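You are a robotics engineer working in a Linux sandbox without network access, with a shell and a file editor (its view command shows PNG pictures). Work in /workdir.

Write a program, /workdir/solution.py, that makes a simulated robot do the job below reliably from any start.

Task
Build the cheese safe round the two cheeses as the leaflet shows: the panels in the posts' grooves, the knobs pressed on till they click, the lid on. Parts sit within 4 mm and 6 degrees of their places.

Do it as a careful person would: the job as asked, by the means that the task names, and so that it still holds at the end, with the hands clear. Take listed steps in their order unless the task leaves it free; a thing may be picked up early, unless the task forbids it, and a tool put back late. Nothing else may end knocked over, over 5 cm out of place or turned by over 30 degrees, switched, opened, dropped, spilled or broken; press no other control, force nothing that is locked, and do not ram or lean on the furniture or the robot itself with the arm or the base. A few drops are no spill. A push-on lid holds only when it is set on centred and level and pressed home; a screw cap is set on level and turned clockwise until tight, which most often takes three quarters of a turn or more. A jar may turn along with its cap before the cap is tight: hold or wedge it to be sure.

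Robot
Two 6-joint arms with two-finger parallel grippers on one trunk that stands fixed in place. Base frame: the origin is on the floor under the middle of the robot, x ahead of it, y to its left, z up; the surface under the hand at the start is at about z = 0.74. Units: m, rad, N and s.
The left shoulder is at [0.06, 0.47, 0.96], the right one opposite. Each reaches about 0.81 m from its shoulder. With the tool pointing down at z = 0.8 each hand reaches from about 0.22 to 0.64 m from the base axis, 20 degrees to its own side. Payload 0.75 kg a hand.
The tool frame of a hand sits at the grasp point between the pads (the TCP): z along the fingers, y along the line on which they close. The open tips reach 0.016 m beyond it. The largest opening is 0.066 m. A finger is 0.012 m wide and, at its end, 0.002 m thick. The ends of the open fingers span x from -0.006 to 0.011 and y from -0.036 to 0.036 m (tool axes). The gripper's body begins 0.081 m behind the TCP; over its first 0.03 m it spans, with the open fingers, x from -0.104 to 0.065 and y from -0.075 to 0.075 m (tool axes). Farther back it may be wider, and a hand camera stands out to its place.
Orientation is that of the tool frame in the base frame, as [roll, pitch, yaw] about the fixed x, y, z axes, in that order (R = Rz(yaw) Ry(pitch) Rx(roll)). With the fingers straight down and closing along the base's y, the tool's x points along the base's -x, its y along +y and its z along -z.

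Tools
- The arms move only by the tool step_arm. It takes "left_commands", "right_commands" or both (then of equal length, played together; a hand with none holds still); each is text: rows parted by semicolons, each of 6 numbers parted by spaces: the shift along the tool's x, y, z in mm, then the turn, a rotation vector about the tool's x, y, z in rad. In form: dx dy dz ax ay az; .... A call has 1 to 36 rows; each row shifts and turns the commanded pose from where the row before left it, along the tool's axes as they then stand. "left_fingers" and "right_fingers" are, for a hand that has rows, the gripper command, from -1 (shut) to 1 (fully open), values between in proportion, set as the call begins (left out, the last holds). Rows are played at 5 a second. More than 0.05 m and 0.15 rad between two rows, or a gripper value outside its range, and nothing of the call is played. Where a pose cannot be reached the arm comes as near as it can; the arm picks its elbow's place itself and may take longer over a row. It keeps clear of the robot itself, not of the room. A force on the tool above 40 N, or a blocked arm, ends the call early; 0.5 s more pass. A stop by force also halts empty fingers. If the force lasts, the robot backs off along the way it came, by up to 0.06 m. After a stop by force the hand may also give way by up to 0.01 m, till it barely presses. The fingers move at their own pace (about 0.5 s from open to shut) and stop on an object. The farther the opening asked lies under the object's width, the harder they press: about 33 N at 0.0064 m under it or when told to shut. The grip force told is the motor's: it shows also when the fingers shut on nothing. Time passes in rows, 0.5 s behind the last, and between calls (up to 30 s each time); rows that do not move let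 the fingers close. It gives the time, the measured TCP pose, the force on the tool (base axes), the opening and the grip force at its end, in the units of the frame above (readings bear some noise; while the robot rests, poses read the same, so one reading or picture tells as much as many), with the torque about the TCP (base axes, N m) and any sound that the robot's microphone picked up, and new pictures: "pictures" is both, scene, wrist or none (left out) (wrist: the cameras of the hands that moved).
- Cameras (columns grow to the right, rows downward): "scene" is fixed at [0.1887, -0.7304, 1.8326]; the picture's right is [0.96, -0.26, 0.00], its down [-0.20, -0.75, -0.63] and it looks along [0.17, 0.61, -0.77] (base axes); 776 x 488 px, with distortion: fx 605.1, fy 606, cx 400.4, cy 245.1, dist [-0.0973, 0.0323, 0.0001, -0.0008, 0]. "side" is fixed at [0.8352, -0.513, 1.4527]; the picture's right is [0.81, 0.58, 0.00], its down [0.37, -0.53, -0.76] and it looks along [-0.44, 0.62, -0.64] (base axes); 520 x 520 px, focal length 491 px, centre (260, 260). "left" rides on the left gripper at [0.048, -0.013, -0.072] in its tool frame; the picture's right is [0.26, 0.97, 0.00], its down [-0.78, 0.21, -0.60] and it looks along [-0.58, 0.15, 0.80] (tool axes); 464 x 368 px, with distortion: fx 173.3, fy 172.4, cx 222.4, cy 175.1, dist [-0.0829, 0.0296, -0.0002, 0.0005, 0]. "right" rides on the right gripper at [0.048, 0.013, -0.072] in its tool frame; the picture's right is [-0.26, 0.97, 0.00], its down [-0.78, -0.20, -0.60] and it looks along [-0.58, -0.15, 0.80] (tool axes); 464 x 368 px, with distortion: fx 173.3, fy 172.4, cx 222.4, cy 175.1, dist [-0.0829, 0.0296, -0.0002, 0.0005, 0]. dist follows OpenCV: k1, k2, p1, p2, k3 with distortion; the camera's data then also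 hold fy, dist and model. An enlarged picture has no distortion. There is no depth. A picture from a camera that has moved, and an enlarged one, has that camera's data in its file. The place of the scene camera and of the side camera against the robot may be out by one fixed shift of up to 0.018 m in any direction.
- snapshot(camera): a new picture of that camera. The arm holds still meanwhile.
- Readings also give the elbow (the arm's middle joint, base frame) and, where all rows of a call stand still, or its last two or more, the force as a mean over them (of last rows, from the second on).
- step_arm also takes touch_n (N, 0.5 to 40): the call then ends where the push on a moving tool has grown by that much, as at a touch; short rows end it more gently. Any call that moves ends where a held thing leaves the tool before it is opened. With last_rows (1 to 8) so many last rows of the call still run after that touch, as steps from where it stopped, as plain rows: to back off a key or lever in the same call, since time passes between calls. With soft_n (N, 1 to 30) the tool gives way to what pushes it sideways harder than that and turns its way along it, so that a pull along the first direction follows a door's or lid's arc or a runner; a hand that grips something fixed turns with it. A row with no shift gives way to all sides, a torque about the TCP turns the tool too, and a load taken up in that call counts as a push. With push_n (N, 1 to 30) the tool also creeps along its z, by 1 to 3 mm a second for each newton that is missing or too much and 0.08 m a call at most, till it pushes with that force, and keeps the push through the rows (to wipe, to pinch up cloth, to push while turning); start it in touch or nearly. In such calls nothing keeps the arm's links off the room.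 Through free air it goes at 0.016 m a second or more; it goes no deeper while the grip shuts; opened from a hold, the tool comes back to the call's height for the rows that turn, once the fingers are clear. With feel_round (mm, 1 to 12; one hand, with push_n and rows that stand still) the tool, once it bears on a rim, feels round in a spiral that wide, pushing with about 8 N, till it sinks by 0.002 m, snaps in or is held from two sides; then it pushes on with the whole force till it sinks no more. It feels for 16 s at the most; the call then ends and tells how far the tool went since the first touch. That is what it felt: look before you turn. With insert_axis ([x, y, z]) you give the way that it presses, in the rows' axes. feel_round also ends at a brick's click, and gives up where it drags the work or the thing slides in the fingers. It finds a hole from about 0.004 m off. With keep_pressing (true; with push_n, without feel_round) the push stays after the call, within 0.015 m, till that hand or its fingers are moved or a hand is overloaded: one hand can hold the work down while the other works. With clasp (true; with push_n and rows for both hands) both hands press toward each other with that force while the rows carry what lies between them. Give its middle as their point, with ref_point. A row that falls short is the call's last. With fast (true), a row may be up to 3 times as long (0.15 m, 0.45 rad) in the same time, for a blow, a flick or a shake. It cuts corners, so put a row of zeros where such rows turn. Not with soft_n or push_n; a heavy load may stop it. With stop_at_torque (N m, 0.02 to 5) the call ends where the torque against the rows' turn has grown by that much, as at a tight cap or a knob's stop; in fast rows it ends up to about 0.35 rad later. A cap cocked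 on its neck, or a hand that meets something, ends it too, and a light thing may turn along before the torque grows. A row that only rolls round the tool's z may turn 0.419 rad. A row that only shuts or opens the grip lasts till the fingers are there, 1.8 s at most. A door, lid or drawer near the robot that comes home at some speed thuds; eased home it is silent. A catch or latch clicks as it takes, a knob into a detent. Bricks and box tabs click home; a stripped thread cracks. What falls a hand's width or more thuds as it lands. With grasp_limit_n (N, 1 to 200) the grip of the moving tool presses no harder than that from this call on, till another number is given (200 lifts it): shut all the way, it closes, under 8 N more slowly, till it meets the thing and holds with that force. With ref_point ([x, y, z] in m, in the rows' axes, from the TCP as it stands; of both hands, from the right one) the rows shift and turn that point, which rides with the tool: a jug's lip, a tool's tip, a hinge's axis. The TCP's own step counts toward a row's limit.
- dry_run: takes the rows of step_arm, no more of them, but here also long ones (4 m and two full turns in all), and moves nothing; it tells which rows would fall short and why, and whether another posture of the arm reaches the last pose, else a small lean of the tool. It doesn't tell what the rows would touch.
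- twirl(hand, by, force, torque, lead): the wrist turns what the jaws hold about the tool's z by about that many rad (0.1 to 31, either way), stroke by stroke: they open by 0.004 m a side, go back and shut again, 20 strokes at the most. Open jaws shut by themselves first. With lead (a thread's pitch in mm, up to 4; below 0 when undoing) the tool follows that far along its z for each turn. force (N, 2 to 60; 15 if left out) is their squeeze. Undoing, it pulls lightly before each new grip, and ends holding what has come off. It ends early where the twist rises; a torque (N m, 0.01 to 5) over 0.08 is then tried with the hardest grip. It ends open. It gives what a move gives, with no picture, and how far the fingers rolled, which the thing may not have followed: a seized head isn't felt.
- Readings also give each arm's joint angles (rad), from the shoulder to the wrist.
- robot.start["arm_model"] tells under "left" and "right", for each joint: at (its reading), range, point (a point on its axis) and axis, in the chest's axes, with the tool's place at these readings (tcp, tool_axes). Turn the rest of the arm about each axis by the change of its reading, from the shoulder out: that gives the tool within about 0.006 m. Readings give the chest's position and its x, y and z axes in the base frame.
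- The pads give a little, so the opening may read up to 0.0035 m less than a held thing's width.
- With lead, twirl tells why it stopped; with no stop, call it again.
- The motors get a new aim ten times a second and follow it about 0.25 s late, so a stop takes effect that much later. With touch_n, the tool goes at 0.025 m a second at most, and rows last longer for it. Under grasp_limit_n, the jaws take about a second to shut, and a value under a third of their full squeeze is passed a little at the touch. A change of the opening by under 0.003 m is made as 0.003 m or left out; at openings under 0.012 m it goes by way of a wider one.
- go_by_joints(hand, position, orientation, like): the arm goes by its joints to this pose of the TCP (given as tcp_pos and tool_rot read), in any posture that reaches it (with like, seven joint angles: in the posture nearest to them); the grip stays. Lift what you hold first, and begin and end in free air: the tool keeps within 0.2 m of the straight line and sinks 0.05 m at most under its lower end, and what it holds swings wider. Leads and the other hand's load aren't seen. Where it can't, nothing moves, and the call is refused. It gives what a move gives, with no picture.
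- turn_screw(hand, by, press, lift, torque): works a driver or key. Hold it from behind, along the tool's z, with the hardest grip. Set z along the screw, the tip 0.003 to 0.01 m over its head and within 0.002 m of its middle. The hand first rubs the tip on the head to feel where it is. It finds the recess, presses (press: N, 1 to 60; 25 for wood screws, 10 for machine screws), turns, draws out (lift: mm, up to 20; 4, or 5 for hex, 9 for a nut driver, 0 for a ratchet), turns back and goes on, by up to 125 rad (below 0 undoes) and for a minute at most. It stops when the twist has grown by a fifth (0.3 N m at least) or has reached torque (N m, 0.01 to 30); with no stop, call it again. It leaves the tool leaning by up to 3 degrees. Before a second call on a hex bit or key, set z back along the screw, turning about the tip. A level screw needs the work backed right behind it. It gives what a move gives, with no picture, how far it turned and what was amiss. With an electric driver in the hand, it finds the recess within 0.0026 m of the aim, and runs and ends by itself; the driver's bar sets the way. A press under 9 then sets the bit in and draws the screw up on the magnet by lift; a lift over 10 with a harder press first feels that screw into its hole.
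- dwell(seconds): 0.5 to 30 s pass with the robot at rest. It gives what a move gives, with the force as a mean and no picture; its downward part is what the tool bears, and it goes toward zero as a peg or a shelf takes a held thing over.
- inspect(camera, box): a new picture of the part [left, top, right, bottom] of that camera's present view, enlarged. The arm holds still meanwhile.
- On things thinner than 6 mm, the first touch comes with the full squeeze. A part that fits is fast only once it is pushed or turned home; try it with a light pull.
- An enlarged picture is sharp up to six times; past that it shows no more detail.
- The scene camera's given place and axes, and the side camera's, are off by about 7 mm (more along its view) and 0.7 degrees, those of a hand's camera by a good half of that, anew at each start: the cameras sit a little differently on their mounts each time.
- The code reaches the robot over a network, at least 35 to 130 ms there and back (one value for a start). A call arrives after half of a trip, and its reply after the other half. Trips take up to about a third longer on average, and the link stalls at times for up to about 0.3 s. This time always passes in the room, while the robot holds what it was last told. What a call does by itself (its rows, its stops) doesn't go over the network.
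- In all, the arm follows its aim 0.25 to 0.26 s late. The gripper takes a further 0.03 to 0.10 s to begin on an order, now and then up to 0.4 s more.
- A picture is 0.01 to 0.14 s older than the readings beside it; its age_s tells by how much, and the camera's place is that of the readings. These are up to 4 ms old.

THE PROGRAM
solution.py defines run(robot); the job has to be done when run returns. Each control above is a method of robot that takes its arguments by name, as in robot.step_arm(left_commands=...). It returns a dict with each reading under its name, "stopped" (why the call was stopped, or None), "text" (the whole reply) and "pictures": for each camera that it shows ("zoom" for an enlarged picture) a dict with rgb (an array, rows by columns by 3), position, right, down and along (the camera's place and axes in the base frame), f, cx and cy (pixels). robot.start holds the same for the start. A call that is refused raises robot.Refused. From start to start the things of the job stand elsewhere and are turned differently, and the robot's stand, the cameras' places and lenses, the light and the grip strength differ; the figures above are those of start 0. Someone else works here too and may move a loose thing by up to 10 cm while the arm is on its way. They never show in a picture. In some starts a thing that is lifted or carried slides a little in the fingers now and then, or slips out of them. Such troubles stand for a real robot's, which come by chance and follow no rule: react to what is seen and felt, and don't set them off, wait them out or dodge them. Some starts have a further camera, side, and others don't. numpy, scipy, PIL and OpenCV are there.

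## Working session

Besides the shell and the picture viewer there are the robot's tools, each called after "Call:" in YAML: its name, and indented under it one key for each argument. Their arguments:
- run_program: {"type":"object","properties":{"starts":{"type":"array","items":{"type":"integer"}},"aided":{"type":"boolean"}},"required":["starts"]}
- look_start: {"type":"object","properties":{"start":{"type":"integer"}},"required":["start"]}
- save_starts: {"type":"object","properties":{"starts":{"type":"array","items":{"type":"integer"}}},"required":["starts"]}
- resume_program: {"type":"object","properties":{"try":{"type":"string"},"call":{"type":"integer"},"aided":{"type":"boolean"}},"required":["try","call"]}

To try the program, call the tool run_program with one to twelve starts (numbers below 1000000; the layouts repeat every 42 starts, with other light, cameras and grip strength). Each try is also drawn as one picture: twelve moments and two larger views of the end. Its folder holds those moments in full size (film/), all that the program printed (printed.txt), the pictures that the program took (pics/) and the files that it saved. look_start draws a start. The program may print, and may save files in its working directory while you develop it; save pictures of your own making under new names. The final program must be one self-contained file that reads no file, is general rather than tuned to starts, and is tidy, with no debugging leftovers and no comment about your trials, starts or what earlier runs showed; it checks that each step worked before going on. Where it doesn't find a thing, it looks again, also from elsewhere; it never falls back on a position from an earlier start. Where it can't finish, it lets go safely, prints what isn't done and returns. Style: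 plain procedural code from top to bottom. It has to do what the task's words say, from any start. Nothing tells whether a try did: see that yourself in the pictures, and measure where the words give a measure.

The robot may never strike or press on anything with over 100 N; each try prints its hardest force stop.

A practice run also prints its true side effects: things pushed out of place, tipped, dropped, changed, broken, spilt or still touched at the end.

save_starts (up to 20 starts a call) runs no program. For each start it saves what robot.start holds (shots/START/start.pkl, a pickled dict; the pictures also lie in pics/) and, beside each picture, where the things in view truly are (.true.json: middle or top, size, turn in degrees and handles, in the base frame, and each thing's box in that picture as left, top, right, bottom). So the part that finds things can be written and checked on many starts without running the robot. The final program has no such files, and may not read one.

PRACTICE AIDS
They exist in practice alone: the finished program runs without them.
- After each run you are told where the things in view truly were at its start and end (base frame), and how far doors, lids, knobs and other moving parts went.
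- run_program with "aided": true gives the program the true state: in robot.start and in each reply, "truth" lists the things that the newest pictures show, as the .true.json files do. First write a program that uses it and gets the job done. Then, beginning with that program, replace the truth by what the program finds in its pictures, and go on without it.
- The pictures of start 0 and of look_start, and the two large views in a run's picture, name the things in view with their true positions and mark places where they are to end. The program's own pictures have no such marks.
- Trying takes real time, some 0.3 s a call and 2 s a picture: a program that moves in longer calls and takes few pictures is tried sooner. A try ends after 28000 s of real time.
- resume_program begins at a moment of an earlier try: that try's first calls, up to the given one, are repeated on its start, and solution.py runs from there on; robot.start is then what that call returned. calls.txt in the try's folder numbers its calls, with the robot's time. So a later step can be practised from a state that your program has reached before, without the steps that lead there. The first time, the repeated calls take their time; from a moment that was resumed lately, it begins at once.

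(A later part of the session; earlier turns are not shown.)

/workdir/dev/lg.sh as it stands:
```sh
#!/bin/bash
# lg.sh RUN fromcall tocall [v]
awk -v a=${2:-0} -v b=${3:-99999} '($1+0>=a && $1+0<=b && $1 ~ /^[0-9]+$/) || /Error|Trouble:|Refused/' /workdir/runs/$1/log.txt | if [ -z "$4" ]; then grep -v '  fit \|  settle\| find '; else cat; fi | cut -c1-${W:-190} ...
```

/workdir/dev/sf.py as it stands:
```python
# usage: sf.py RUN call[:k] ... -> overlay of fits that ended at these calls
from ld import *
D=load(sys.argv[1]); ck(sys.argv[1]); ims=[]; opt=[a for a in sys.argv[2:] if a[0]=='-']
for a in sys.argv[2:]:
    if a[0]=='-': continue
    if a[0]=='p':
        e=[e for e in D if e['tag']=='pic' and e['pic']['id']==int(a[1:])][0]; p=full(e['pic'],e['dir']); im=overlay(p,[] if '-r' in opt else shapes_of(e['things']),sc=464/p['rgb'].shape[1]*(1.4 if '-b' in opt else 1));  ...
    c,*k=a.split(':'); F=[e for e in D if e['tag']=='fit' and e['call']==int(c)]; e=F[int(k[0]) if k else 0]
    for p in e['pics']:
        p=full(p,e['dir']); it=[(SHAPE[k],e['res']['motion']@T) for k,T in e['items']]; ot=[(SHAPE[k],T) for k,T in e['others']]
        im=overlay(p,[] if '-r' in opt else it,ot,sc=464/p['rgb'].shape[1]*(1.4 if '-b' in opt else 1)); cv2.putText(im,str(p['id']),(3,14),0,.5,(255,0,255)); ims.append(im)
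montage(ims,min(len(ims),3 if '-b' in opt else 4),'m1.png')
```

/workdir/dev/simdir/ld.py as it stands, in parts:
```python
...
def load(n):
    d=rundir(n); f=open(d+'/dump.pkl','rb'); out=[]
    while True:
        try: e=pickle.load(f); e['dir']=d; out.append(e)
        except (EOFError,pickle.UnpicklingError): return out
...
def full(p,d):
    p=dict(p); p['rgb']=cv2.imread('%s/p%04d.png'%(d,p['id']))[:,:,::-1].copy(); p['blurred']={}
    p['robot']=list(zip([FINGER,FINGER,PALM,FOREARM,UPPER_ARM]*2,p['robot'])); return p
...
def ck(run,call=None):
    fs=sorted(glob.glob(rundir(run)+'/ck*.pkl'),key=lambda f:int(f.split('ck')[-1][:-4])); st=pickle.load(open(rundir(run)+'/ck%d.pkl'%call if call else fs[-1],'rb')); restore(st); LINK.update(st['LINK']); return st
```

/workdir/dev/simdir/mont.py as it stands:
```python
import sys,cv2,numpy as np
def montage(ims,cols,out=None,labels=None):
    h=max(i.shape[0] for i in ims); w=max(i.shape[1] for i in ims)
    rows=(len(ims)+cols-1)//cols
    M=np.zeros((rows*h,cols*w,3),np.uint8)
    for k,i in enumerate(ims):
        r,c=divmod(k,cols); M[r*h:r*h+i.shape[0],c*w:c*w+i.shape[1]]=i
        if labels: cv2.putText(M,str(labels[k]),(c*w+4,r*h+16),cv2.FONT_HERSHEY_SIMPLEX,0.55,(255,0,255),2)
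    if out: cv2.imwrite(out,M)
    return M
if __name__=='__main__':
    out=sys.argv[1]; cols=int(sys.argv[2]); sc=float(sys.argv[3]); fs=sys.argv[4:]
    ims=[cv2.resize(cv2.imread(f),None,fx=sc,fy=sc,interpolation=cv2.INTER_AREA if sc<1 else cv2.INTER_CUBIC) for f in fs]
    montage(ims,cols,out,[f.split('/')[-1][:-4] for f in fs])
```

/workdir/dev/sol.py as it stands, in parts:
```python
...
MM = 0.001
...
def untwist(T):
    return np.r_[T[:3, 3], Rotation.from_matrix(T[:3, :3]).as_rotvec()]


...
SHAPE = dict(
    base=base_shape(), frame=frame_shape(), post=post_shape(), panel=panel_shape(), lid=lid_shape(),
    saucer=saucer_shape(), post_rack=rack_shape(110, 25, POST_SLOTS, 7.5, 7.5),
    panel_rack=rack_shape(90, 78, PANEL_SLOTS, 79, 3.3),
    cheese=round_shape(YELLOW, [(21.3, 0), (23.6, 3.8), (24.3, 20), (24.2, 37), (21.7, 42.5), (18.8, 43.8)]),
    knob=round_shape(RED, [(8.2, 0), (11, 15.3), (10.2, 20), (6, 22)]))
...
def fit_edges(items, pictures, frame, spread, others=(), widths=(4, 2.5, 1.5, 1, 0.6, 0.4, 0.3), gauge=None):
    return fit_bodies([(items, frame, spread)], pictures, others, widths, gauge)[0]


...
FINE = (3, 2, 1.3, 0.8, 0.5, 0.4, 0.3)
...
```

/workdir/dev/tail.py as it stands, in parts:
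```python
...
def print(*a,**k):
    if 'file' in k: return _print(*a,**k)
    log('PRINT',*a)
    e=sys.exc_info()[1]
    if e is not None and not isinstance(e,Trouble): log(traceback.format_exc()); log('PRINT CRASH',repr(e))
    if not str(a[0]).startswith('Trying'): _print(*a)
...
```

```bash
cd /workdir && cat dev/src/50_motion.py; sed -n 1,60p dev/src/30_arm.py
```

```text
# ---------------------------------------------------------------- moving

PARK = {'left': downward((0.22, 0.56, 1.08), 0.3), 'right': downward((0.22, -0.56, 1.08), -0.3)}


def friction_lag(hand, q, way):
    """How far the command has to lead each joint that moves the given way (1 or -1)."""
    load = abs(weight_torque(hand, q)[1])
    ahead = np.array([0.003, 0.008 - 0.0017 * load, 0.004, 0.004, 0.004, 0.004]) + ARM[hand]['lag'][0]
    back = np.array([-0.003, -0.014 - 0.0037 * load, -0.011, -0.004, -0.004, -0.004]) + ARM[hand]['lag'][1]
    return np.where(way > 0, ahead, back)


def send(hand, aims, fingers=None, **options):
    """Commands a series of joint aims, one row each.  Tells whether they were all played."""
    arm, rows = ARM[hand], []
    last = arm['command']
    for aim in aims:
        T = links(hand, aim)[2]
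        whole = untwist(inv(last) @ T)
        n = int(max(norm(whole[:3]) / 0.048, norm(whole[3:]) / 0.145)) + 1
        rows += [between(last, T, (k + 1) / n) for k in range(n)]
        last = T
    if fingers is not None:
        options[hand + '_fingers'] = float(np.clip(2 * fingers / OPENING - 1, -1, 1))
    for first in range(0, len(rows), 36):
        poses = [arm['command']] + rows[first:first + 36]
        steps = [untwist(inv(A) @ B) for A, B in zip(poses, poses[1:])]
        options[hand + '_commands'] = ';'.join('%.4f %.4f %.4f %.6f %.6f %.6f' % (*s[:3] / MM, *s[3:]) for s in steps)
        reply = take_readings(LINK['robot'].step_arm(**options))
        if reply['stopped']:
            arm.update(command=read_tool(reply, hand), aim=arm['q'], stopped=reply['stopped'].split(';')[0])
            anchor(hand, arm['q'] + (friction_lag(hand, arm['q'], 1) + friction_lag(hand, arm['q'], -1)) / 2)
            return False
        arm['command'] = poses[-1]
    arm['aim'] = aims[-1]
    return True


def anchor(hand, q):
    """Goes by joints to q; after that the robot's commanded pose is known exactly."""
    T = links(hand, q)[2]
    angles = Rotation.from_matrix(T[:3, :3]).as_euler('xyz')
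    try:
        reply = take_readings(LINK['robot'].go_by_joints(
            hand=hand, position=T[:3, 3].tolist(), orientation=angles.tolist(), like=np.insert(q, 2, 0).tolist()))
    except LINK['robot'].Refused:
        return
    ARM[hand].update(command=read_tool(reply, hand) if reply['stopped'] else T, aim=ARM[hand]['q'] if reply['stopped'] else q)


def follow(hand, path, learn=True, **options):
    """Moves through joint vectors, one a row, leading each joint by its friction.  Tells whether it got through."""
    arm = ARM[hand]
    start = mark = arm['q']
    aim, way, aims = arm['aim'], np.zeros(6), []
    for q in path:
        moves = np.abs(q - mark) > 0.0008
        way = np.where(moves, np.sign(q - mark), way)
        lag = friction_lag(hand, q, way)
        if len(path) == 1:
            lag = way * np.maximum(way * lag - 0.0015, way * (aim - mark))
        aim, mark = np.where(moves, q + lag, aim), np.where(moves, q, mark)
        aims.append(aim)
    if not send(hand, aims + [aim], **options):
        return False
    if learn:
        surplus = np.clip(aim - arm['q'] - friction_lag(hand, arm['q'], way), -0.008, 0.008)
        for side, sign in enumerate((1, -1)):
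            arm['lag'][side] += 0.3 * surplus * ((way == sign) & (np.abs(arm['q'] - start) > 0.004))
    return True


def rest(hand, rows=1, **options):
    return send(hand, [ARM[hand]['aim']] * rows, **options)


def travel_of(hand, a, b):
    """Roughly how far the hand and what it holds sweep between two joint vectors."""
    return float(norm((a - b) * (0.5, 0.55, 0.45, 0.25, 0.3, 0.17)))


def straight(hand, A, B, step):
    """Joint vectors along the straight line from one tool pose to another, or None if it leaves the reach."""
    whole = untwist(inv(A) @ B)
    n = int(max(norm(whole[:3]), 0.2 * norm(whole[3:])) / step) + 1
    path = [joints_for(hand, between(A, B, (k + 1) / n), 0.08) for k in range(n)]
    return None if any(q is None for q in path) else path


def glide(hand, T, step=0.012, **options):
    """Moves the tool straight to T.  Tells whether it got through without a stop."""
    path = straight(hand, tool_at(hand), T, step)
    if path is None:
        raise Trouble('a straight move is out of reach')
    return follow(hand, path, **options)


def settle(hand, T, points=np.zeros((1, 3)), within=0.8 * MM, tries=5):
    """Nudges the joints till the given points of the tool frame lie where they do with the tool at T."""
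    for _ in range(tries):
        miss = (apply(tool_at(hand), points) - apply(T, points)) * (1, 1, 0.6)
        if norm(miss).max() < within or not glide(hand, T):
            return


# ---------------------------------------------------------------- keeping clear

def obstacles(hand):
    """The solids that a hand has to keep clear of."""
    things = [t for t in THINGS if t is not ARM[hand]['held']]
    return solids(shapes_of(things) + list(ROOM.values()) + arm_shapes(OTHER[hand]))


def hand_points(width, load=None, grip=None):
    """Skin points in the tool frame: of the hand at this opening, and of a thing held at the pose grip."""
    items = finger_shapes(np.eye(4), width) + [(PALM, np.eye(4))]
    if load is not None:
        items.append((SHAPE[load['kind']], grip))
    return np.concatenate([apply(T, shape['points']) for shape, T in items])


def room_at(hand, q, points, scene):
    forearm = apply(links(hand, q)[1], FOREARM['points'])
    return min(clearance(apply(tool_at(hand, q), points), scene), clearance(forearm, scene))


def find_route(hand, goal, width, wish=0.022):
    """Joint vectors to pass on straight joint moves that lead to goal, if possible wish clear of everything."""
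    arm, scene = ARM[hand], obstacles(hand)
    points = hand_points(width, arm['held'], arm['grip'])
    ends = [(q, room_at(hand, q, points, scene)) for q in (arm['q'], goal)]

    def clear(a, b):
        n = int(travel_of(hand, a, b) / 0.015) + 1
        for share in sorted(np.arange(1, n + 1) / n, key=lambda s: (s * 7.3) % 1):
            q = a + (b - a) * share
            need = min([wish] + [room - 0.003 + 0.15 * max(0, travel_of(hand, q, end) - 0.04) for end, room in ends])
            if room_at(hand, q, points, scene) < need:
                return False
        return True

    if clear(arm['q'], goal):
        return [goal]
    trees, random = ([[arm['q']]], [[goal]]), np.random.default_rng(0)
    for attempt in range(260):
        own, other = trees[attempt % 2], trees[1 - attempt % 2]
        branch = own[random.integers(len(own))] if attempt > 60 else own[0]
        T = tool_at(hand, branch[-1])
        step = random.uniform((-0.03, -0.03, 0.01), (0.03, 0.03, min(0.18, 0.025 + 0.005 * attempt)))
        step += unit((SHOULDER[hand] - T[:3, 3]) * (1, 1, 0)) * random.uniform(-0.02, 0.12) * (attempt > 14)
        q = joints_for(hand, shift(*step) @ T if attempt % 10 < 8 else T @ shift(z=-random.uniform(0.02, 0.08)))
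        if q is None or not clear(branch[-1], q):
            continue
        own.append(branch + [q])
        for match in sorted(other, key=lambda b: travel_of(hand, q, b[-1]) - 3 * tool_at(hand, b[-1])[2, 3])[:2]:
            if clear(q, match[-1]):
                route = own[-1] + match[::-1]
                return (route[::-1] if attempt % 2 else route)[1:]
    if wish > 0.01:
        return find_route(hand, goal, width, 0.008)
    raise Trouble('no free way for the %s arm' % hand)


def travel(hand, T, fingers=None):
    """Takes the tool through free air to T, setting off and arriving gently."""
    arm, goal = ARM[hand], joints_for(hand, T, 0.05)
    if goal is None:
        raise Trouble('out of reach for the %s arm' % hand)
    route = np.array([arm['q']] + find_route(hand, goal, max(arm['width'], fingers or 0)))
    marks = np.r_[0, np.cumsum([travel_of(hand, a, b) + 1e-9 for a, b in zip(route, route[1:])])]
    path, done = [], 0.0
    while done < marks[-1]:
        done += min(0.024 if arm['held'] else 0.034, 0.006 + 0.6 * done, 0.005 + 0.45 * (marks[-1] - done))
        path.append(np.array([np.interp(done, marks, column) for column in route.T]))
    if not follow(hand, path, fingers=fingers):
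        raise Trouble('the %s arm was stopped: %s' % (hand, arm['stopped']))
    if travel_of(hand, arm['q'], goal) > 0.025:
        anchor(hand, arm['q'])
        raise Trouble('the %s arm did not arrive' % hand)


def park(hand):
    if norm(tool_at(hand)[:3, 3] - PARK[hand][:3, 3]) > 0.05:
        travel(hand, PARK[hand])
# ---------------------------------------------------------------- arm model
# Joint vectors are in terms of the readings.  An arm's calibration turns them into true poses: it holds
# joint offsets (6), the camera's shift on the hand (6), the shoulder's shift (6) and each joint's sag (6).

TURN = {'left': -1.0, 'right': 1.0}
SHOULDER = {'left': np.array([0.06, 0.47, 0.96]), 'right': np.array([0.06, -0.47, 0.96])}
ELBOW_OUT, LINK_LENGTH, HAND_LENGTH = 0.05955, 0.3, 0.1998
JOINT_LOW = np.array([-1.7, -1.2, 0.42, -2.3, 0.15, -2.9])
JOINT_HIGH = np.array([2.2, 1.2, 2.7, 2.3, 2.05, 2.9])
CALIBRATION_SPREAD = np.r_[0.02, 0.01, 0.01, [0.05] * 3, 0.003, 0.003, 0.007, [0.005] * 3,
                           0.008, 0.008, 0.003, [0.004] * 3, 1e-5, 0.0005, 0.001, [0.003] * 3]
STIFFNESS = np.array([50, 265, 227, 12, 37, 10])    # N m / rad
OPENING = 0.066


def links(hand, q):
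    """Poses of upper arm, forearm and tool of the ideal arm."""
    s = TURN[hand]
    upper = pose(rz(s * q[0]) @ ry(q[1]), SHOULDER[hand])
    fore = upper @ pose(ry(q[2]), (ELBOW_OUT, 0, LINK_LENGTH))
    R = rz(s * q[3]) @ ry(q[4]) @ rz(s * q[5])
    return upper, fore, fore @ pose(R, R[:, 2] * HAND_LENGTH + (0, 0, LINK_LENGTH))


def joint_axes(hand, q):
    """A point on each joint's axis, the axes, and the tool pose of the ideal arm."""
    s = TURN[hand]
    upper, fore, tool = links(hand, q)
    wrist = tool[:3, 3] - HAND_LENGTH * tool[:3, 2]
    points = np.array([upper[:3, 3], upper[:3, 3], fore[:3, 3], wrist, wrist, wrist])
    pitch = fore[:3, :3] @ rz(s * q[3])[:, 1]
    return points, np.array([(0, 0, s), upper[:3, 1], upper[:3, 1], s * fore[:3, 2], pitch, s * tool[:3, 2]]), tool


def weight_torque(hand, q):
    points, axes, tool = joint_axes(hand, q)
    upper = points[1] + 0.7 * (points[2] - points[1])
    fore = (points[2] + points[3]) / 2
    palm = points[3] + 0.09 * tool[:3, 2] - 0.01 * tool[:3, 0]
    arm = 0.9 * (palm - points)
    arm[:3] += 0.8 * (fore - points[:3])
    arm[:2] += 0.8 * (upper - points[:2])
    return 9.81 * (axes[:, 1] * arm[:, 0] - axes[:, 0] * arm[:, 1])


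def ideal_joints(hand, T):
    """Joints of the ideal arm (elbow up, wrist bent down) for a tool pose, or None out of reach."""
    s = TURN[hand]
    w = T[:3, 3] - HAND_LENGTH * T[:3, 2] - SHOULDER[hand]
    a, b, crook = np.hypot(ELBOW_OUT, LINK_LENGTH), LINK_LENGTH, np.arctan2(ELBOW_OUT, LINK_LENGTH)
    c = (w @ w - a * a - b * b) / (2 * a * b)
    if abs(c) > 1:
        return None
    heading, bend = np.arctan2(w[1], w[0]), np.arccos(c)
    rise = np.arctan2(np.hypot(w[0], w[1]), w[2]) - np.arctan2(b * np.sin(bend), a + b * c)
    M = (rz(heading) @ ry(rise + bend)).T @ T[:3, :3]
    return np.array([s * heading, rise - crook, bend + crook, s * np.arctan2(M[1, 2], M[0, 2]),
                     np.arccos(np.clip(M[2, 2], -1, 1)), s * np.arctan2(M[2, 1], -M[2, 0])])
```

```bash
cd /workdir && sed -n 135,200p dev/src/20_shapes.py; sed -n 1,110p dev/src/70_plan.py
```

```text
    edges = [loft([square(half_x, 0, half_y=half_y), square(half_x, 22, half_y=half_y)])]
    edges += [loft([square(slot_x, z, at, slot_y) for z in (22, 5)], 1)[:4] for at in slots]
    return make_shape([block((-half_x, -half_y, 0), (half_x, half_y, 22))], [(DARK, e) for e in edges], 20)


POST_SLOTS = [(x, 0) for x in (-84, -28, 28, 84)]
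PANEL_SLOTS = [(0, y) for y in (-63, -21, 21, 63)]
SHAPE = dict(
    base=base_shape(), frame=frame_shape(), post=post_shape(), panel=panel_shape(), lid=lid_shape(),
    saucer=saucer_shape(), post_rack=rack_shape(110, 25, POST_SLOTS, 7.5, 7.5),
    panel_rack=rack_shape(90, 78, PANEL_SLOTS, 79, 3.3),
    cheese=round_shape(YELLOW, [(21.3, 0), (23.6, 3.8), (24.3, 20), (24.2, 37), (21.7, 42.5), (18.8, 43.8)]),
    knob=round_shape(RED, [(8.2, 0), (11, 15.3), (10.2, 20), (6, 22)]))

# The arm's own shapes: a finger is drawn for the +y side with its pad at y = 0.
FINGER = make_shape([
    np.r_[block((-3, 0, 16), (8, 2.5, 16)), block((-6, 0, 0), (11, 10, 0)), block((-26, 4, -50), (28, 29, -50))],
    np.r_[block((-26, 4, -50), (28, 29, -50)), block((-26, 4, -100), (28, 43, -70))]], gap=5)
PALM = make_shape([block((-40, -62, -110), (32, 62, -70)), block((-45, -35, -225), (32, 35, -110)),
                   block((-113, -24, -143), (-45, 24, -94)), block((32, -27, -95), (64, 27, -66))], gap=16)
FOREARM = make_shape([block((-30, -35, -20), (30, 35, 320))], gap=30)
UPPER_ARM = make_shape([block((-30, -45, -30), (80, 45, 320))], gap=30)


def solids(items):
    """The solids of (shape, pose) pairs in the base frame: their face planes and their enclosing balls."""
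    planes, balls = [np.zeros((0, FACES, 4))], [np.zeros((0, 4))]
    for shape, T in items:
        normal = shape['planes'][..., :3] @ T[:3, :3].T
        planes.append(np.dstack([normal, shape['planes'][..., 3] - normal @ T[:3, 3]]))
        balls.append(np.c_[apply(T, shape['balls'][:, :3]), shape['balls'][:, 3]])
    return np.concatenate(planes), np.concatenate(balls)


def distances(points, scene, limit=0.03):
    """Each point's distance (at most limit) from the solids; below zero inside one."""
    planes, balls = scene
    near = norm(np.clip(balls[:, :3], points.min(0), points.max(0)) - balls[:, :3]) < balls[:, 3] + limit
    planes, balls = planes[near], balls[near]
    apart = (balls[:, :3] ** 2).sum(1)[:, None] - 2 * balls[:, :3] @ points.T + (points ** 2).sum(1)
    out = np.full(len(points), limit)
    for faces, beyond in zip(planes, np.sqrt(np.abs(apart)) - balls[:, 3:]):
        close = beyond < out
        out[close] = np.clip((faces[:, :3] @ points[close].T + faces[:, 3:]).max(0), beyond[close], out[close])
    return out


def clearance(points, scene, limit=0.03):
    return distances(points, scene, limit).min()


def hidden(points, eye, scene):
    """Which points the solids hide from the eye."""
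    planes, balls = scene
    outside = (planes @ np.r_[eye, 1]).max(1) > 0
    planes, balls = planes[outside], balls[outside]
    ray, to_ball = unit(points - eye), balls[:, :3] - eye
    along = ray @ to_ball.T
    i, k = np.nonzero(((to_ball ** 2).sum(1) - along ** 2 < balls[:, 3] ** 2)
                      & (along - balls[:, 3] < norm(points - eye)[:, None]))
    at_point = (planes[k] @ np.c_[points[i], np.ones(len(i))][..., None])[..., 0] + 0.4 * MM
    at_eye = (planes @ np.r_[eye, 1])[k] + 0.4 * MM
    cut = at_point / np.where(at_point == at_eye, 1e-9, at_point - at_eye)
    enter = np.where(at_point > 0, np.where(at_eye > 0, 2, cut), 0).max(1, initial=0)
    leave = np.where((at_point <= 0) & (at_eye > 0), cut, 1).min(1, initial=1)
    return np.bincount(i[enter < leave], minlength=len(points)) > 0
# ---------------------------------------------------------------- planning grasps
# Per kind, in mm: where the pads take it, how many like ways round it can be taken, its width there, the opening
# to come with, how far above its seat it starts to enter it, how high it is brought, and the points that enter.

PAD = shift(x=2.5 * MM, z=6 * MM)
BACK, LIFT = 0.05, 0.034
TILTS = [(a, 0) for a in (0, 15, -15, 30, -30, 42, -42, 52)] + [(a, 0.2) for a in (8, 22, 36, 47, 60)]
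HANDLING = dict(
    base=dict(at=(0, 88.2, 23), ways=4, width=23, opening=40, entry=0, rise=3),
    saucer=dict(at=(0, 33.2, 19.5), ways=18, width=3.6, opening=15, entry=4, rise=34, ends=circle(30, 0, n=4)),
    cheese=dict(at=(0, 0, 31), ways=18, width=47.5, opening=66, entry=0, rise=38, ends=circle(22, 0, n=4)),
    post=dict(at=(0, 0, 100), ways=4, width=25.5, opening=40, entry=17, rise=34, ends=square(10, -17)),
    panel=dict(at=(0, 0, 106), ways=2, width=6, opening=22, entry=116, rise=152, ends=square(78, 0, half_y=3)),
    frame=dict(at=(0, 85, 12.5), ways=4, width=29.5, opening=46, entry=23, rise=40, ends=square(85, 0)),
    knob=dict(at=(0, 0, 15), ways=18, width=21, opening=38, entry=11, rise=30, ends=circle(8, 0, n=4)),
    lid=dict(at=(0, 0, 29), ways=16, width=24, opening=42, entry=8, rise=42, ends=square(68, 0)))
SYMMETRY = dict(base=1, saucer=18, cheese=18, post=1, panel=2, frame=4, knob=18, lid=4)


def size_of(thing, key):
    return HANDLING[thing['kind']][key] * MM


def turns(n):
    return [pose(rz(2 * np.pi * k / n)) for k in range(n)]


@functools.cache
def grasps_of(kind):
    """Tool poses in a thing's own frame for taking it, each with its cost: the plain and upright ones are cheapest."""
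    how, grasps = HANDLING[kind], []
    at = pose(rx(-0.29 if kind == 'saucer' else 0), np.array(how['at']) * MM)
    ways = [(turn, 0) for turn in turns(how['ways'])]
    if how['ways'] > 4:
        ways += [(turn @ pose(rz(np.pi / how['ways'])), 0.3) for turn, _ in ways]
    if kind in ('panel', 'base'):
        ways += [(turn @ shift(x=x), 0.3) for turn, _ in ways for x in (-0.025, 0.025)]
    for (degrees, odd), (turn, extra) in itertools.product(TILTS, ways):
        tilt = np.radians(degrees)
        grasps += [(turn @ at @ downward((0, 0, 0), yaw, tilt) @ inv(PAD), 1.6 * tilt ** 2 + 0.15 * (tilt < 0) + odd + extra)
                   for yaw in ((0, np.pi) if how['at'][1] else (0,))]
    if kind in ('knob', 'cheese', 'post'):
        grasps += [(shift(z=1.5 * MM) @ grasp @ shift(z=-6 * MM), cost + 0.8) for grasp, cost in grasps if grasp[2, 2] > -0.8]
    points, own = hand_points(how['opening'] * MM), solids([(SHAPE[kind], np.eye(4))])
    return sorted((pair for pair in grasps if clearance(apply(pair[0], points), own) > 1.5 * MM), key=lambda pair: pair[1])


def strain(q):
    """How unwelcome a posture is: stretched out, near a joint's end or with the forearm rolled far."""
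    over = np.array([0.8 - q[2], 0.55 - q[4], abs(q[3]) - 1.0, abs(q[5]) - 2.3, q[2] - 2.35, q[1] - 0.9])
    return float(np.maximum(over, 0) @ (2.5, 2, 0.4, 0.7, 1, 1) + 0.03 * abs(q[5]))


def stance_of(hand, thing, rise, among=None, slack=0.0):
    """A function that tells what it costs to take or leave the thing with the tool at a pose (infinite: no way).

    The tool also has to get BACK from there with open fingers, and rise with the thing.  It has to keep clear of
    the (shape, pose) pairs among: all other things if left out, nothing at all if empty.  With slack the joints may
    go that far beyond their working range, and the hand may come closer to things.
    """
    points = hand_points(size_of(thing, 'opening'))
    margin = np.interp(-points[:, 2], (-0.012, 0.01, 0.06), (0.001, 0.003, 0.005)) * (0.25 if slack else 1)
    among = shapes_of(all_but(group_of(thing))) if among is None else among
    scene, known = solids(among + list(ROOM.values())), {}

    def cost(T):
        key = tuple(np.round(T[:3].ravel(), 4))
        if key not in known:
            poses = [T, T @ shift(z=-BACK), shift(z=rise) @ T]
            postures = [joints_for(hand, P, slack) for P in poses]
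            room = 0 if any(q is None for q in postures) else 4
            for P in poses if among else []:
                if room >= 1:
                    room = min(room, (distances(apply(P, points), scene) / margin).min())
            if among and room >= 1:
                room = min(room, clearance(apply(links(hand, postures[0])[1], FOREARM['points']), scene) / 0.006)
            known[key] = np.inf if room < 1 else max(map(strain, postures)) + np.interp(room, (1, 1.7, 4), (1.4, 0.7, 0))
        return known[key]
    return cost


def like_poses(thing, seats):
    return [seat @ turn for seat in seats for turn in turns(SYMMETRY[thing['kind']])]


def best_grasp(thing, taking, start, leaving=None, seats=()):
    """The cost of the cheapest grasp to take the thing at the pose start and leave it in one of the seats, and that grasp."""
    goals, best = like_poses(thing, seats), (np.inf, None)
    for grasp, cost in grasps_of(thing['kind']):
        cost += 0.6 * sum(np.abs(grasp - failed).max() < 0.4 for failed in thing['failed'])
        if cost < best[0]:
            cost += taking(start @ grasp)
        if cost < best[0] and goals:
            cost += min(leaving(goal @ grasp) for goal in goals)
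        if cost < best[0]:
            best = cost, grasp
    return best


def plan_carry(hand, thing, seats=(), rise=None, among=None):
    leaving = stance_of(hand, thing, rise or size_of(thing, 'rise'), among)
    return best_grasp(thing, stance_of(hand, thing, LIFT, among), resting_pose(thing), leaving, seats)


def table_spots(inset, step, among, gap):
    """Places at least inset within the ground that the things stood on at first, and gap from the shapes among.

    Gives the places and their distances from those shapes.
    """
    spots = np.array([(x, y, TABLE) for x in np.arange(0.26, 0.74, step) for y in np.arange(-0.4, 0.8, step)])
```

```bash
cd /workdir && grep -n "def downward" -A6 dev/src/10_geometry.py; cat dev/ed.py; ls runs/022_start7/ck* | tr '\n' ' ' | sed 's/runs.022_start7.//g'; grep "===== set" runs/022_start7/log.txt | tail -4
```

```text
63:def downward(point, yaw=0.0, tilt=0.0):
64-    """Tool pose with the fingers down, closing level; tilt leans them towards the heading yaw."""
65-    return pose(rz(yaw) @ ry(np.pi - tilt), point)
def sub(p,*pairs):
    p='/workdir/dev/src/'+p; s=open(p).read()
    for a,b in zip(pairs[::2],pairs[1::2]):
        assert a in s,(p,a); s=s.replace(a,b)
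    open(p,'w').write(s)
def cut(p,a,b,new):
    p='/workdir/dev/src/'+p; s=open(p).read(); i=s.index(a); j=s.index(b,i) if b else len(s); open(p,'w').write(s[:i]+new+s[j:])
ck1001.pkl ck1022.pkl ck1048.pkl ck1069.pkl ck1108.pkl ck1129.pkl ck1167.pkl ck1189.pkl ck124.pkl ck1282.pkl ck1307.pkl ck1407.pkl ck1420.pkl ck1437.pkl ck144.pkl ck1454.pkl ck1471.pkl ck1490.pkl ck1507.pkl ck1522.pkl ck1539.pkl ck1555.pkl ck1572.pkl ck1589.pkl ck1603.pkl ck1617.pkl ck1633.pkl ck1650.pkl ck1668.pkl ck170.pkl ck191.pkl ck334.pkl ck394.pkl ck422.pkl ck488.pkl ck516.pkl ck552.pkl ck582.pkl ck602.pkl ck626.pkl ck651.pkl ck677.pkl ck698.pkl ck729.pkl ck750.pkl ck789.pkl ck811.pkl ck856.pkl ck882.pkl ck927.pkl ck953.pkl 1069 1373 ===== set cpu 149 wall 1306
1129 1436 ===== set cpu 155 wall 1363
1189 1496 ===== set cpu 161 wall 1428
1307 1619 ===== set cpu 167 wall 1564
```

```bash
cd /workdir/dev && cat ld.py | head -30; cat > t56.py <<'E'
from ld import *
run=sys.argv[1]; D=load(run); ck(run)
for c in map(int,sys.argv[2:]):
    e=[e for e in D if e['tag']=='fit' and e['call']==c][0]
    pics=[full(p,e['dir']) for p in e['pics']]; it=[(SHAPE[k],T) for k,T in e['items']]; ot=[(SHAPE[k],T) for k,T in e['others']]
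    for sp,w in ((e['spread'],FINE),([3*MM,3*MM,3*MM,.005,.005,.06],FINE),([5*MM,5*MM,5*MM,.02,.02,.06],(6,4)+FINE)):
        r=fit_edges(it,pics,e['frame'],sp,ot,w,e['gauge'])
        print(c,e['items'][0][0],'m%.2f s%.2f c%.2f n%d'%(r['match'],r['share'],r['colour'],r['count']),np.round(untwist(inv(e['frame'])@r['motion']@e['frame'])*1000,1))
E
python t56.py 022_start7 1414 1417; cd ..; W=130 bash dev/lg.sh 022_start15 1050 1054 v | tail -7;  W=130 bash dev/lg.sh 022_start15 1455 1463 v | awk 'NR<7 || NR>22'; W=130 bash dev/lg.sh 022_start13 283 287 v | tail -7
```

```text
import sys,pickle,glob,copy,cv2,numpy as np,time
sys.path.insert(0,'/workdir/dev')
import sol
from sol import *
from mont import montage
np.set_printoptions(linewidth=200,suppress=True,precision=2)
def rundir(n): return sorted(glob.glob('/workdir/runs/%s'%n if '_start' in n else '/workdir/runs/*_start%s'%n))[-1]
def load(n):
    d=rundir(n); f=open(d+'/dump.pkl','rb'); out=[]
    while True:
        try: e=pickle.load(f); e['dir']=d; out.append(e)
        except (EOFError,pickle.UnpicklingError): return out
def restore(st):
    st=copy.deepcopy(st)
    for k in ('ARM','CAMERA','ROOM'): getattr(sol,k).clear(); getattr(sol,k).update(st[k])
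    sol.THINGS[:]=st['THINGS']
def full(p,d):
    p=dict(p); p['rgb']=cv2.imread('%s/p%04d.png'%(d,p['id']))[:,:,::-1].copy(); p['blurred']={}
    p['robot']=list(zip([FINGER,FINGER,PALM,FOREARM,UPPER_ARM]*2,p['robot'])); return p
def overlay(p,items,others=(),sc=1,im=None,col=(255,255,0)):
    im=cv2.resize(p['rgb'][:,:,::-1],None,fx=sc,fy=sc,interpolation=cv2.INTER_CUBIC).copy() if im is None else im
    if items:
        X,uv,n,t=edge_samples(list(items),p,list(others),3000)
        for u in (uv+.5)*sc-.5: cv2.circle(im,(int(round(u[0]*16)),int(round(u[1]*16))),9,col,-1,cv2.LINE_AA,4)
    return im
def wire(p,shape,T,im,sc=1,col=(0,255,255)):
    for u in (pixels(p['lens'],apply(inv(p['pose'])@T,shape['points']))+.5)*sc-.5:
        if abs(u).max()<5000: cv2.circle(im,(int(round(u[0]*16)),int(round(u[1]*16))),9,col,-1,cv2.LINE_AA,4)
def ck(run,call=None):
    fs=sorted(glob.glob(rundir(run)+'/ck*.pkl'),key=lambda f:int(f.split('ck')[-1][:-4])); st=pickle.load(open(rundir(run)+'/ck%d.pkl'%call if call else fs[-1],'rb')); restore(st); LINK.update(st['LINK']); return st
1414 lid m0.81 s0.58 c0.61 n443 [ 0.3  2.2  0.6  0.  -0.  -0.8]
1414 lid m0.85 s0.82 c0.89 n417 [ 2.   2.  -8.  -0.3  1.   1.5]
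1414 lid m0.84 s0.79 c0.97 n419 [ 2.6  2.1 -7.9  1.9  9.  -0.5]
1417 lid m0.73 s0.55 c0.44 n305 [ 0.5 -1.9 -0.5  0.  -0.   0.8]
1417 lid m0.85 s0.80 c0.84 n303 [ 1.2 -0.3 -7.8  1.1  1.2  1.3]
1417 lid m0.84 s0.79 c0.84 n306 [ 1.2 -0.3 -7.8  3.3  3.5  1.2]
1054 1389 fit panel_rack 2 [1054, 1053, 1052] m0.26 s0.63 c0.76 n1195 [ 7.7 -1.7 1.3 0. -0.1 51.4]
1054 1389 fit panel_rack 2 [1054, 1053, 1052] m0.53 s0.48 c0.84 n884 [ 1.5 -2. 0.1 0. -0.1 65.4]
1054 1389 fit panel_rack 2 [1053, 1054, 1052] m0.35 s0.47 c0.79 n1214 [ 0.9 0.2 -0.5 0. -0.2 0.7]
1054 1389 find panel_rack 0.23 [ 355.8 -179.8 741.8] -89.2
1054 1389 fit panel_rack 2 [1050, 1051] m0.44 s0.61 c0.68 n848 [ 0. -0.4 0.7 0.1 -0.3 3.2]
1054 1389 PRINT Trying again: the panel_rack is not where it was.
1054 1389 ===== recover cpu 211 wall 1408
1459 1841 fit lid 1 [1457, 1458, 1459] m0.71 s0.79 c0.93 n844 [ -1.8 2.7 -0.2 2.2 25.2 -17.1]
1459 1841 grip moved 4.5 w 22.0
1459 1841 set_down right [368. 32. 740.]
1463 1854 fit lid 1 [1463] m0.42 s0.60 c0.75 n180 [ -2.4 -2.4 0.8 -15.6 -13.5 -14.8]
1463 1854 fit lid 1 [1463] m0.48 s0.61 c0.74 n180 [ -2. -2.3 0.8 -14.1 -98.7 -6.9]
1463 1854 fit lid 1 [1463] m0.47 s0.60 c0.75 n181 [ -2.1 -2.3 0.8 -14.1 61. -10. ]
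1463 1854 fit lid 1 [1463] m0.14 s0.46 c0.71 n179 [ 0.9 -0.4 -1.4 6. 133.1 7.6]
1463 1854 PRINT Trying again: the lid is not seen in the hand.
1463 1854 ===== recover cpu 253 wall 1867
 287 447 fit base 3 [287, 286, 285] m0.31 s0.45 c0.49 n1383 [-0.9 3.3 -0.3 -0. 0.1 -3.2]
 287 447 fit base 3 [287, 286, 285] m0.83 s0.84 c0.82 n1286 [-0.2 -4.9 0.3 -0. 0. -0. ]
 287 447 fit base 3 [287, 286, 285] m0.42 s0.49 c0.61 n1146 [ -2.3 -1. -0.2 -0. 0.1 -45. ]
 287 447 find base 0.24 [483. 102.3 740.3] -90.0
 287 447 fit base 3 [283, 284] m0.64 s0.72 c0.82 n813 [ 0.3 -0.2 -0.6 0. 0. 0.2]
 287 447 PRINT Trying again: the base has moved.
 287 447 ===== recover cpu 237 wall 638
```

```bash
cd /workdir; W=130 bash dev/lg.sh 022_start13 270 286 v | grep -v "fit knob\|fit cheese\|fit saucer\|_rack\|fit frame" | tail -9; cd dev; python t56.py 022_start15 1051; python sf.py 022_start15 1051:0 1463:0 1459:0
```

```text
 271 435 lower 0.0 [-0.2 0.9 -2. 0.6 -2.1 1.5] F [-0.6 0.5 7.3]
 276 440 approach left base [483.2 102.2 739.8] tilt 0
 282 447 fit base 3 [280] m0.87 s0.88 c0.85 n516 [ 0.2 -0.3 0. -0. 0. -4.9]
 282 447 fit lid 1 [281] m0.13 s0.71 c1.00 n13 [-1.5 0. -0.1 -0. 0. 0.6]
 282 447 fit lid 1 [282] m0.00 s0.00 c0.00 n0 [0. 0. 0. 0. 0. 0.]
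 282 447 fit lid 1 [280] m0.00 s0.00 c0.00 n0 [0. 0. 0. 0. 0. 0.]
 284 447 fit base 3 [283, 284] m0.58 s0.75 c0.84 n793 [-0.3 -0.1 0.1 -0.1 0. -0.2]
1051 panel_rack m0.43 s0.60 c0.67 n849 [-4.9 -1.7  2.1  0.1 -0.4 -9.5]
1051 panel_rack m0.45 s0.61 c0.68 n847 [-5.  -1.6  2.5  1.5 -2.5 -9.7]
1051 panel_rack m0.73 s0.78 c0.86 n1286 [ -3.7  -1.4   0.5  13.  -53.6  -5.6]
```

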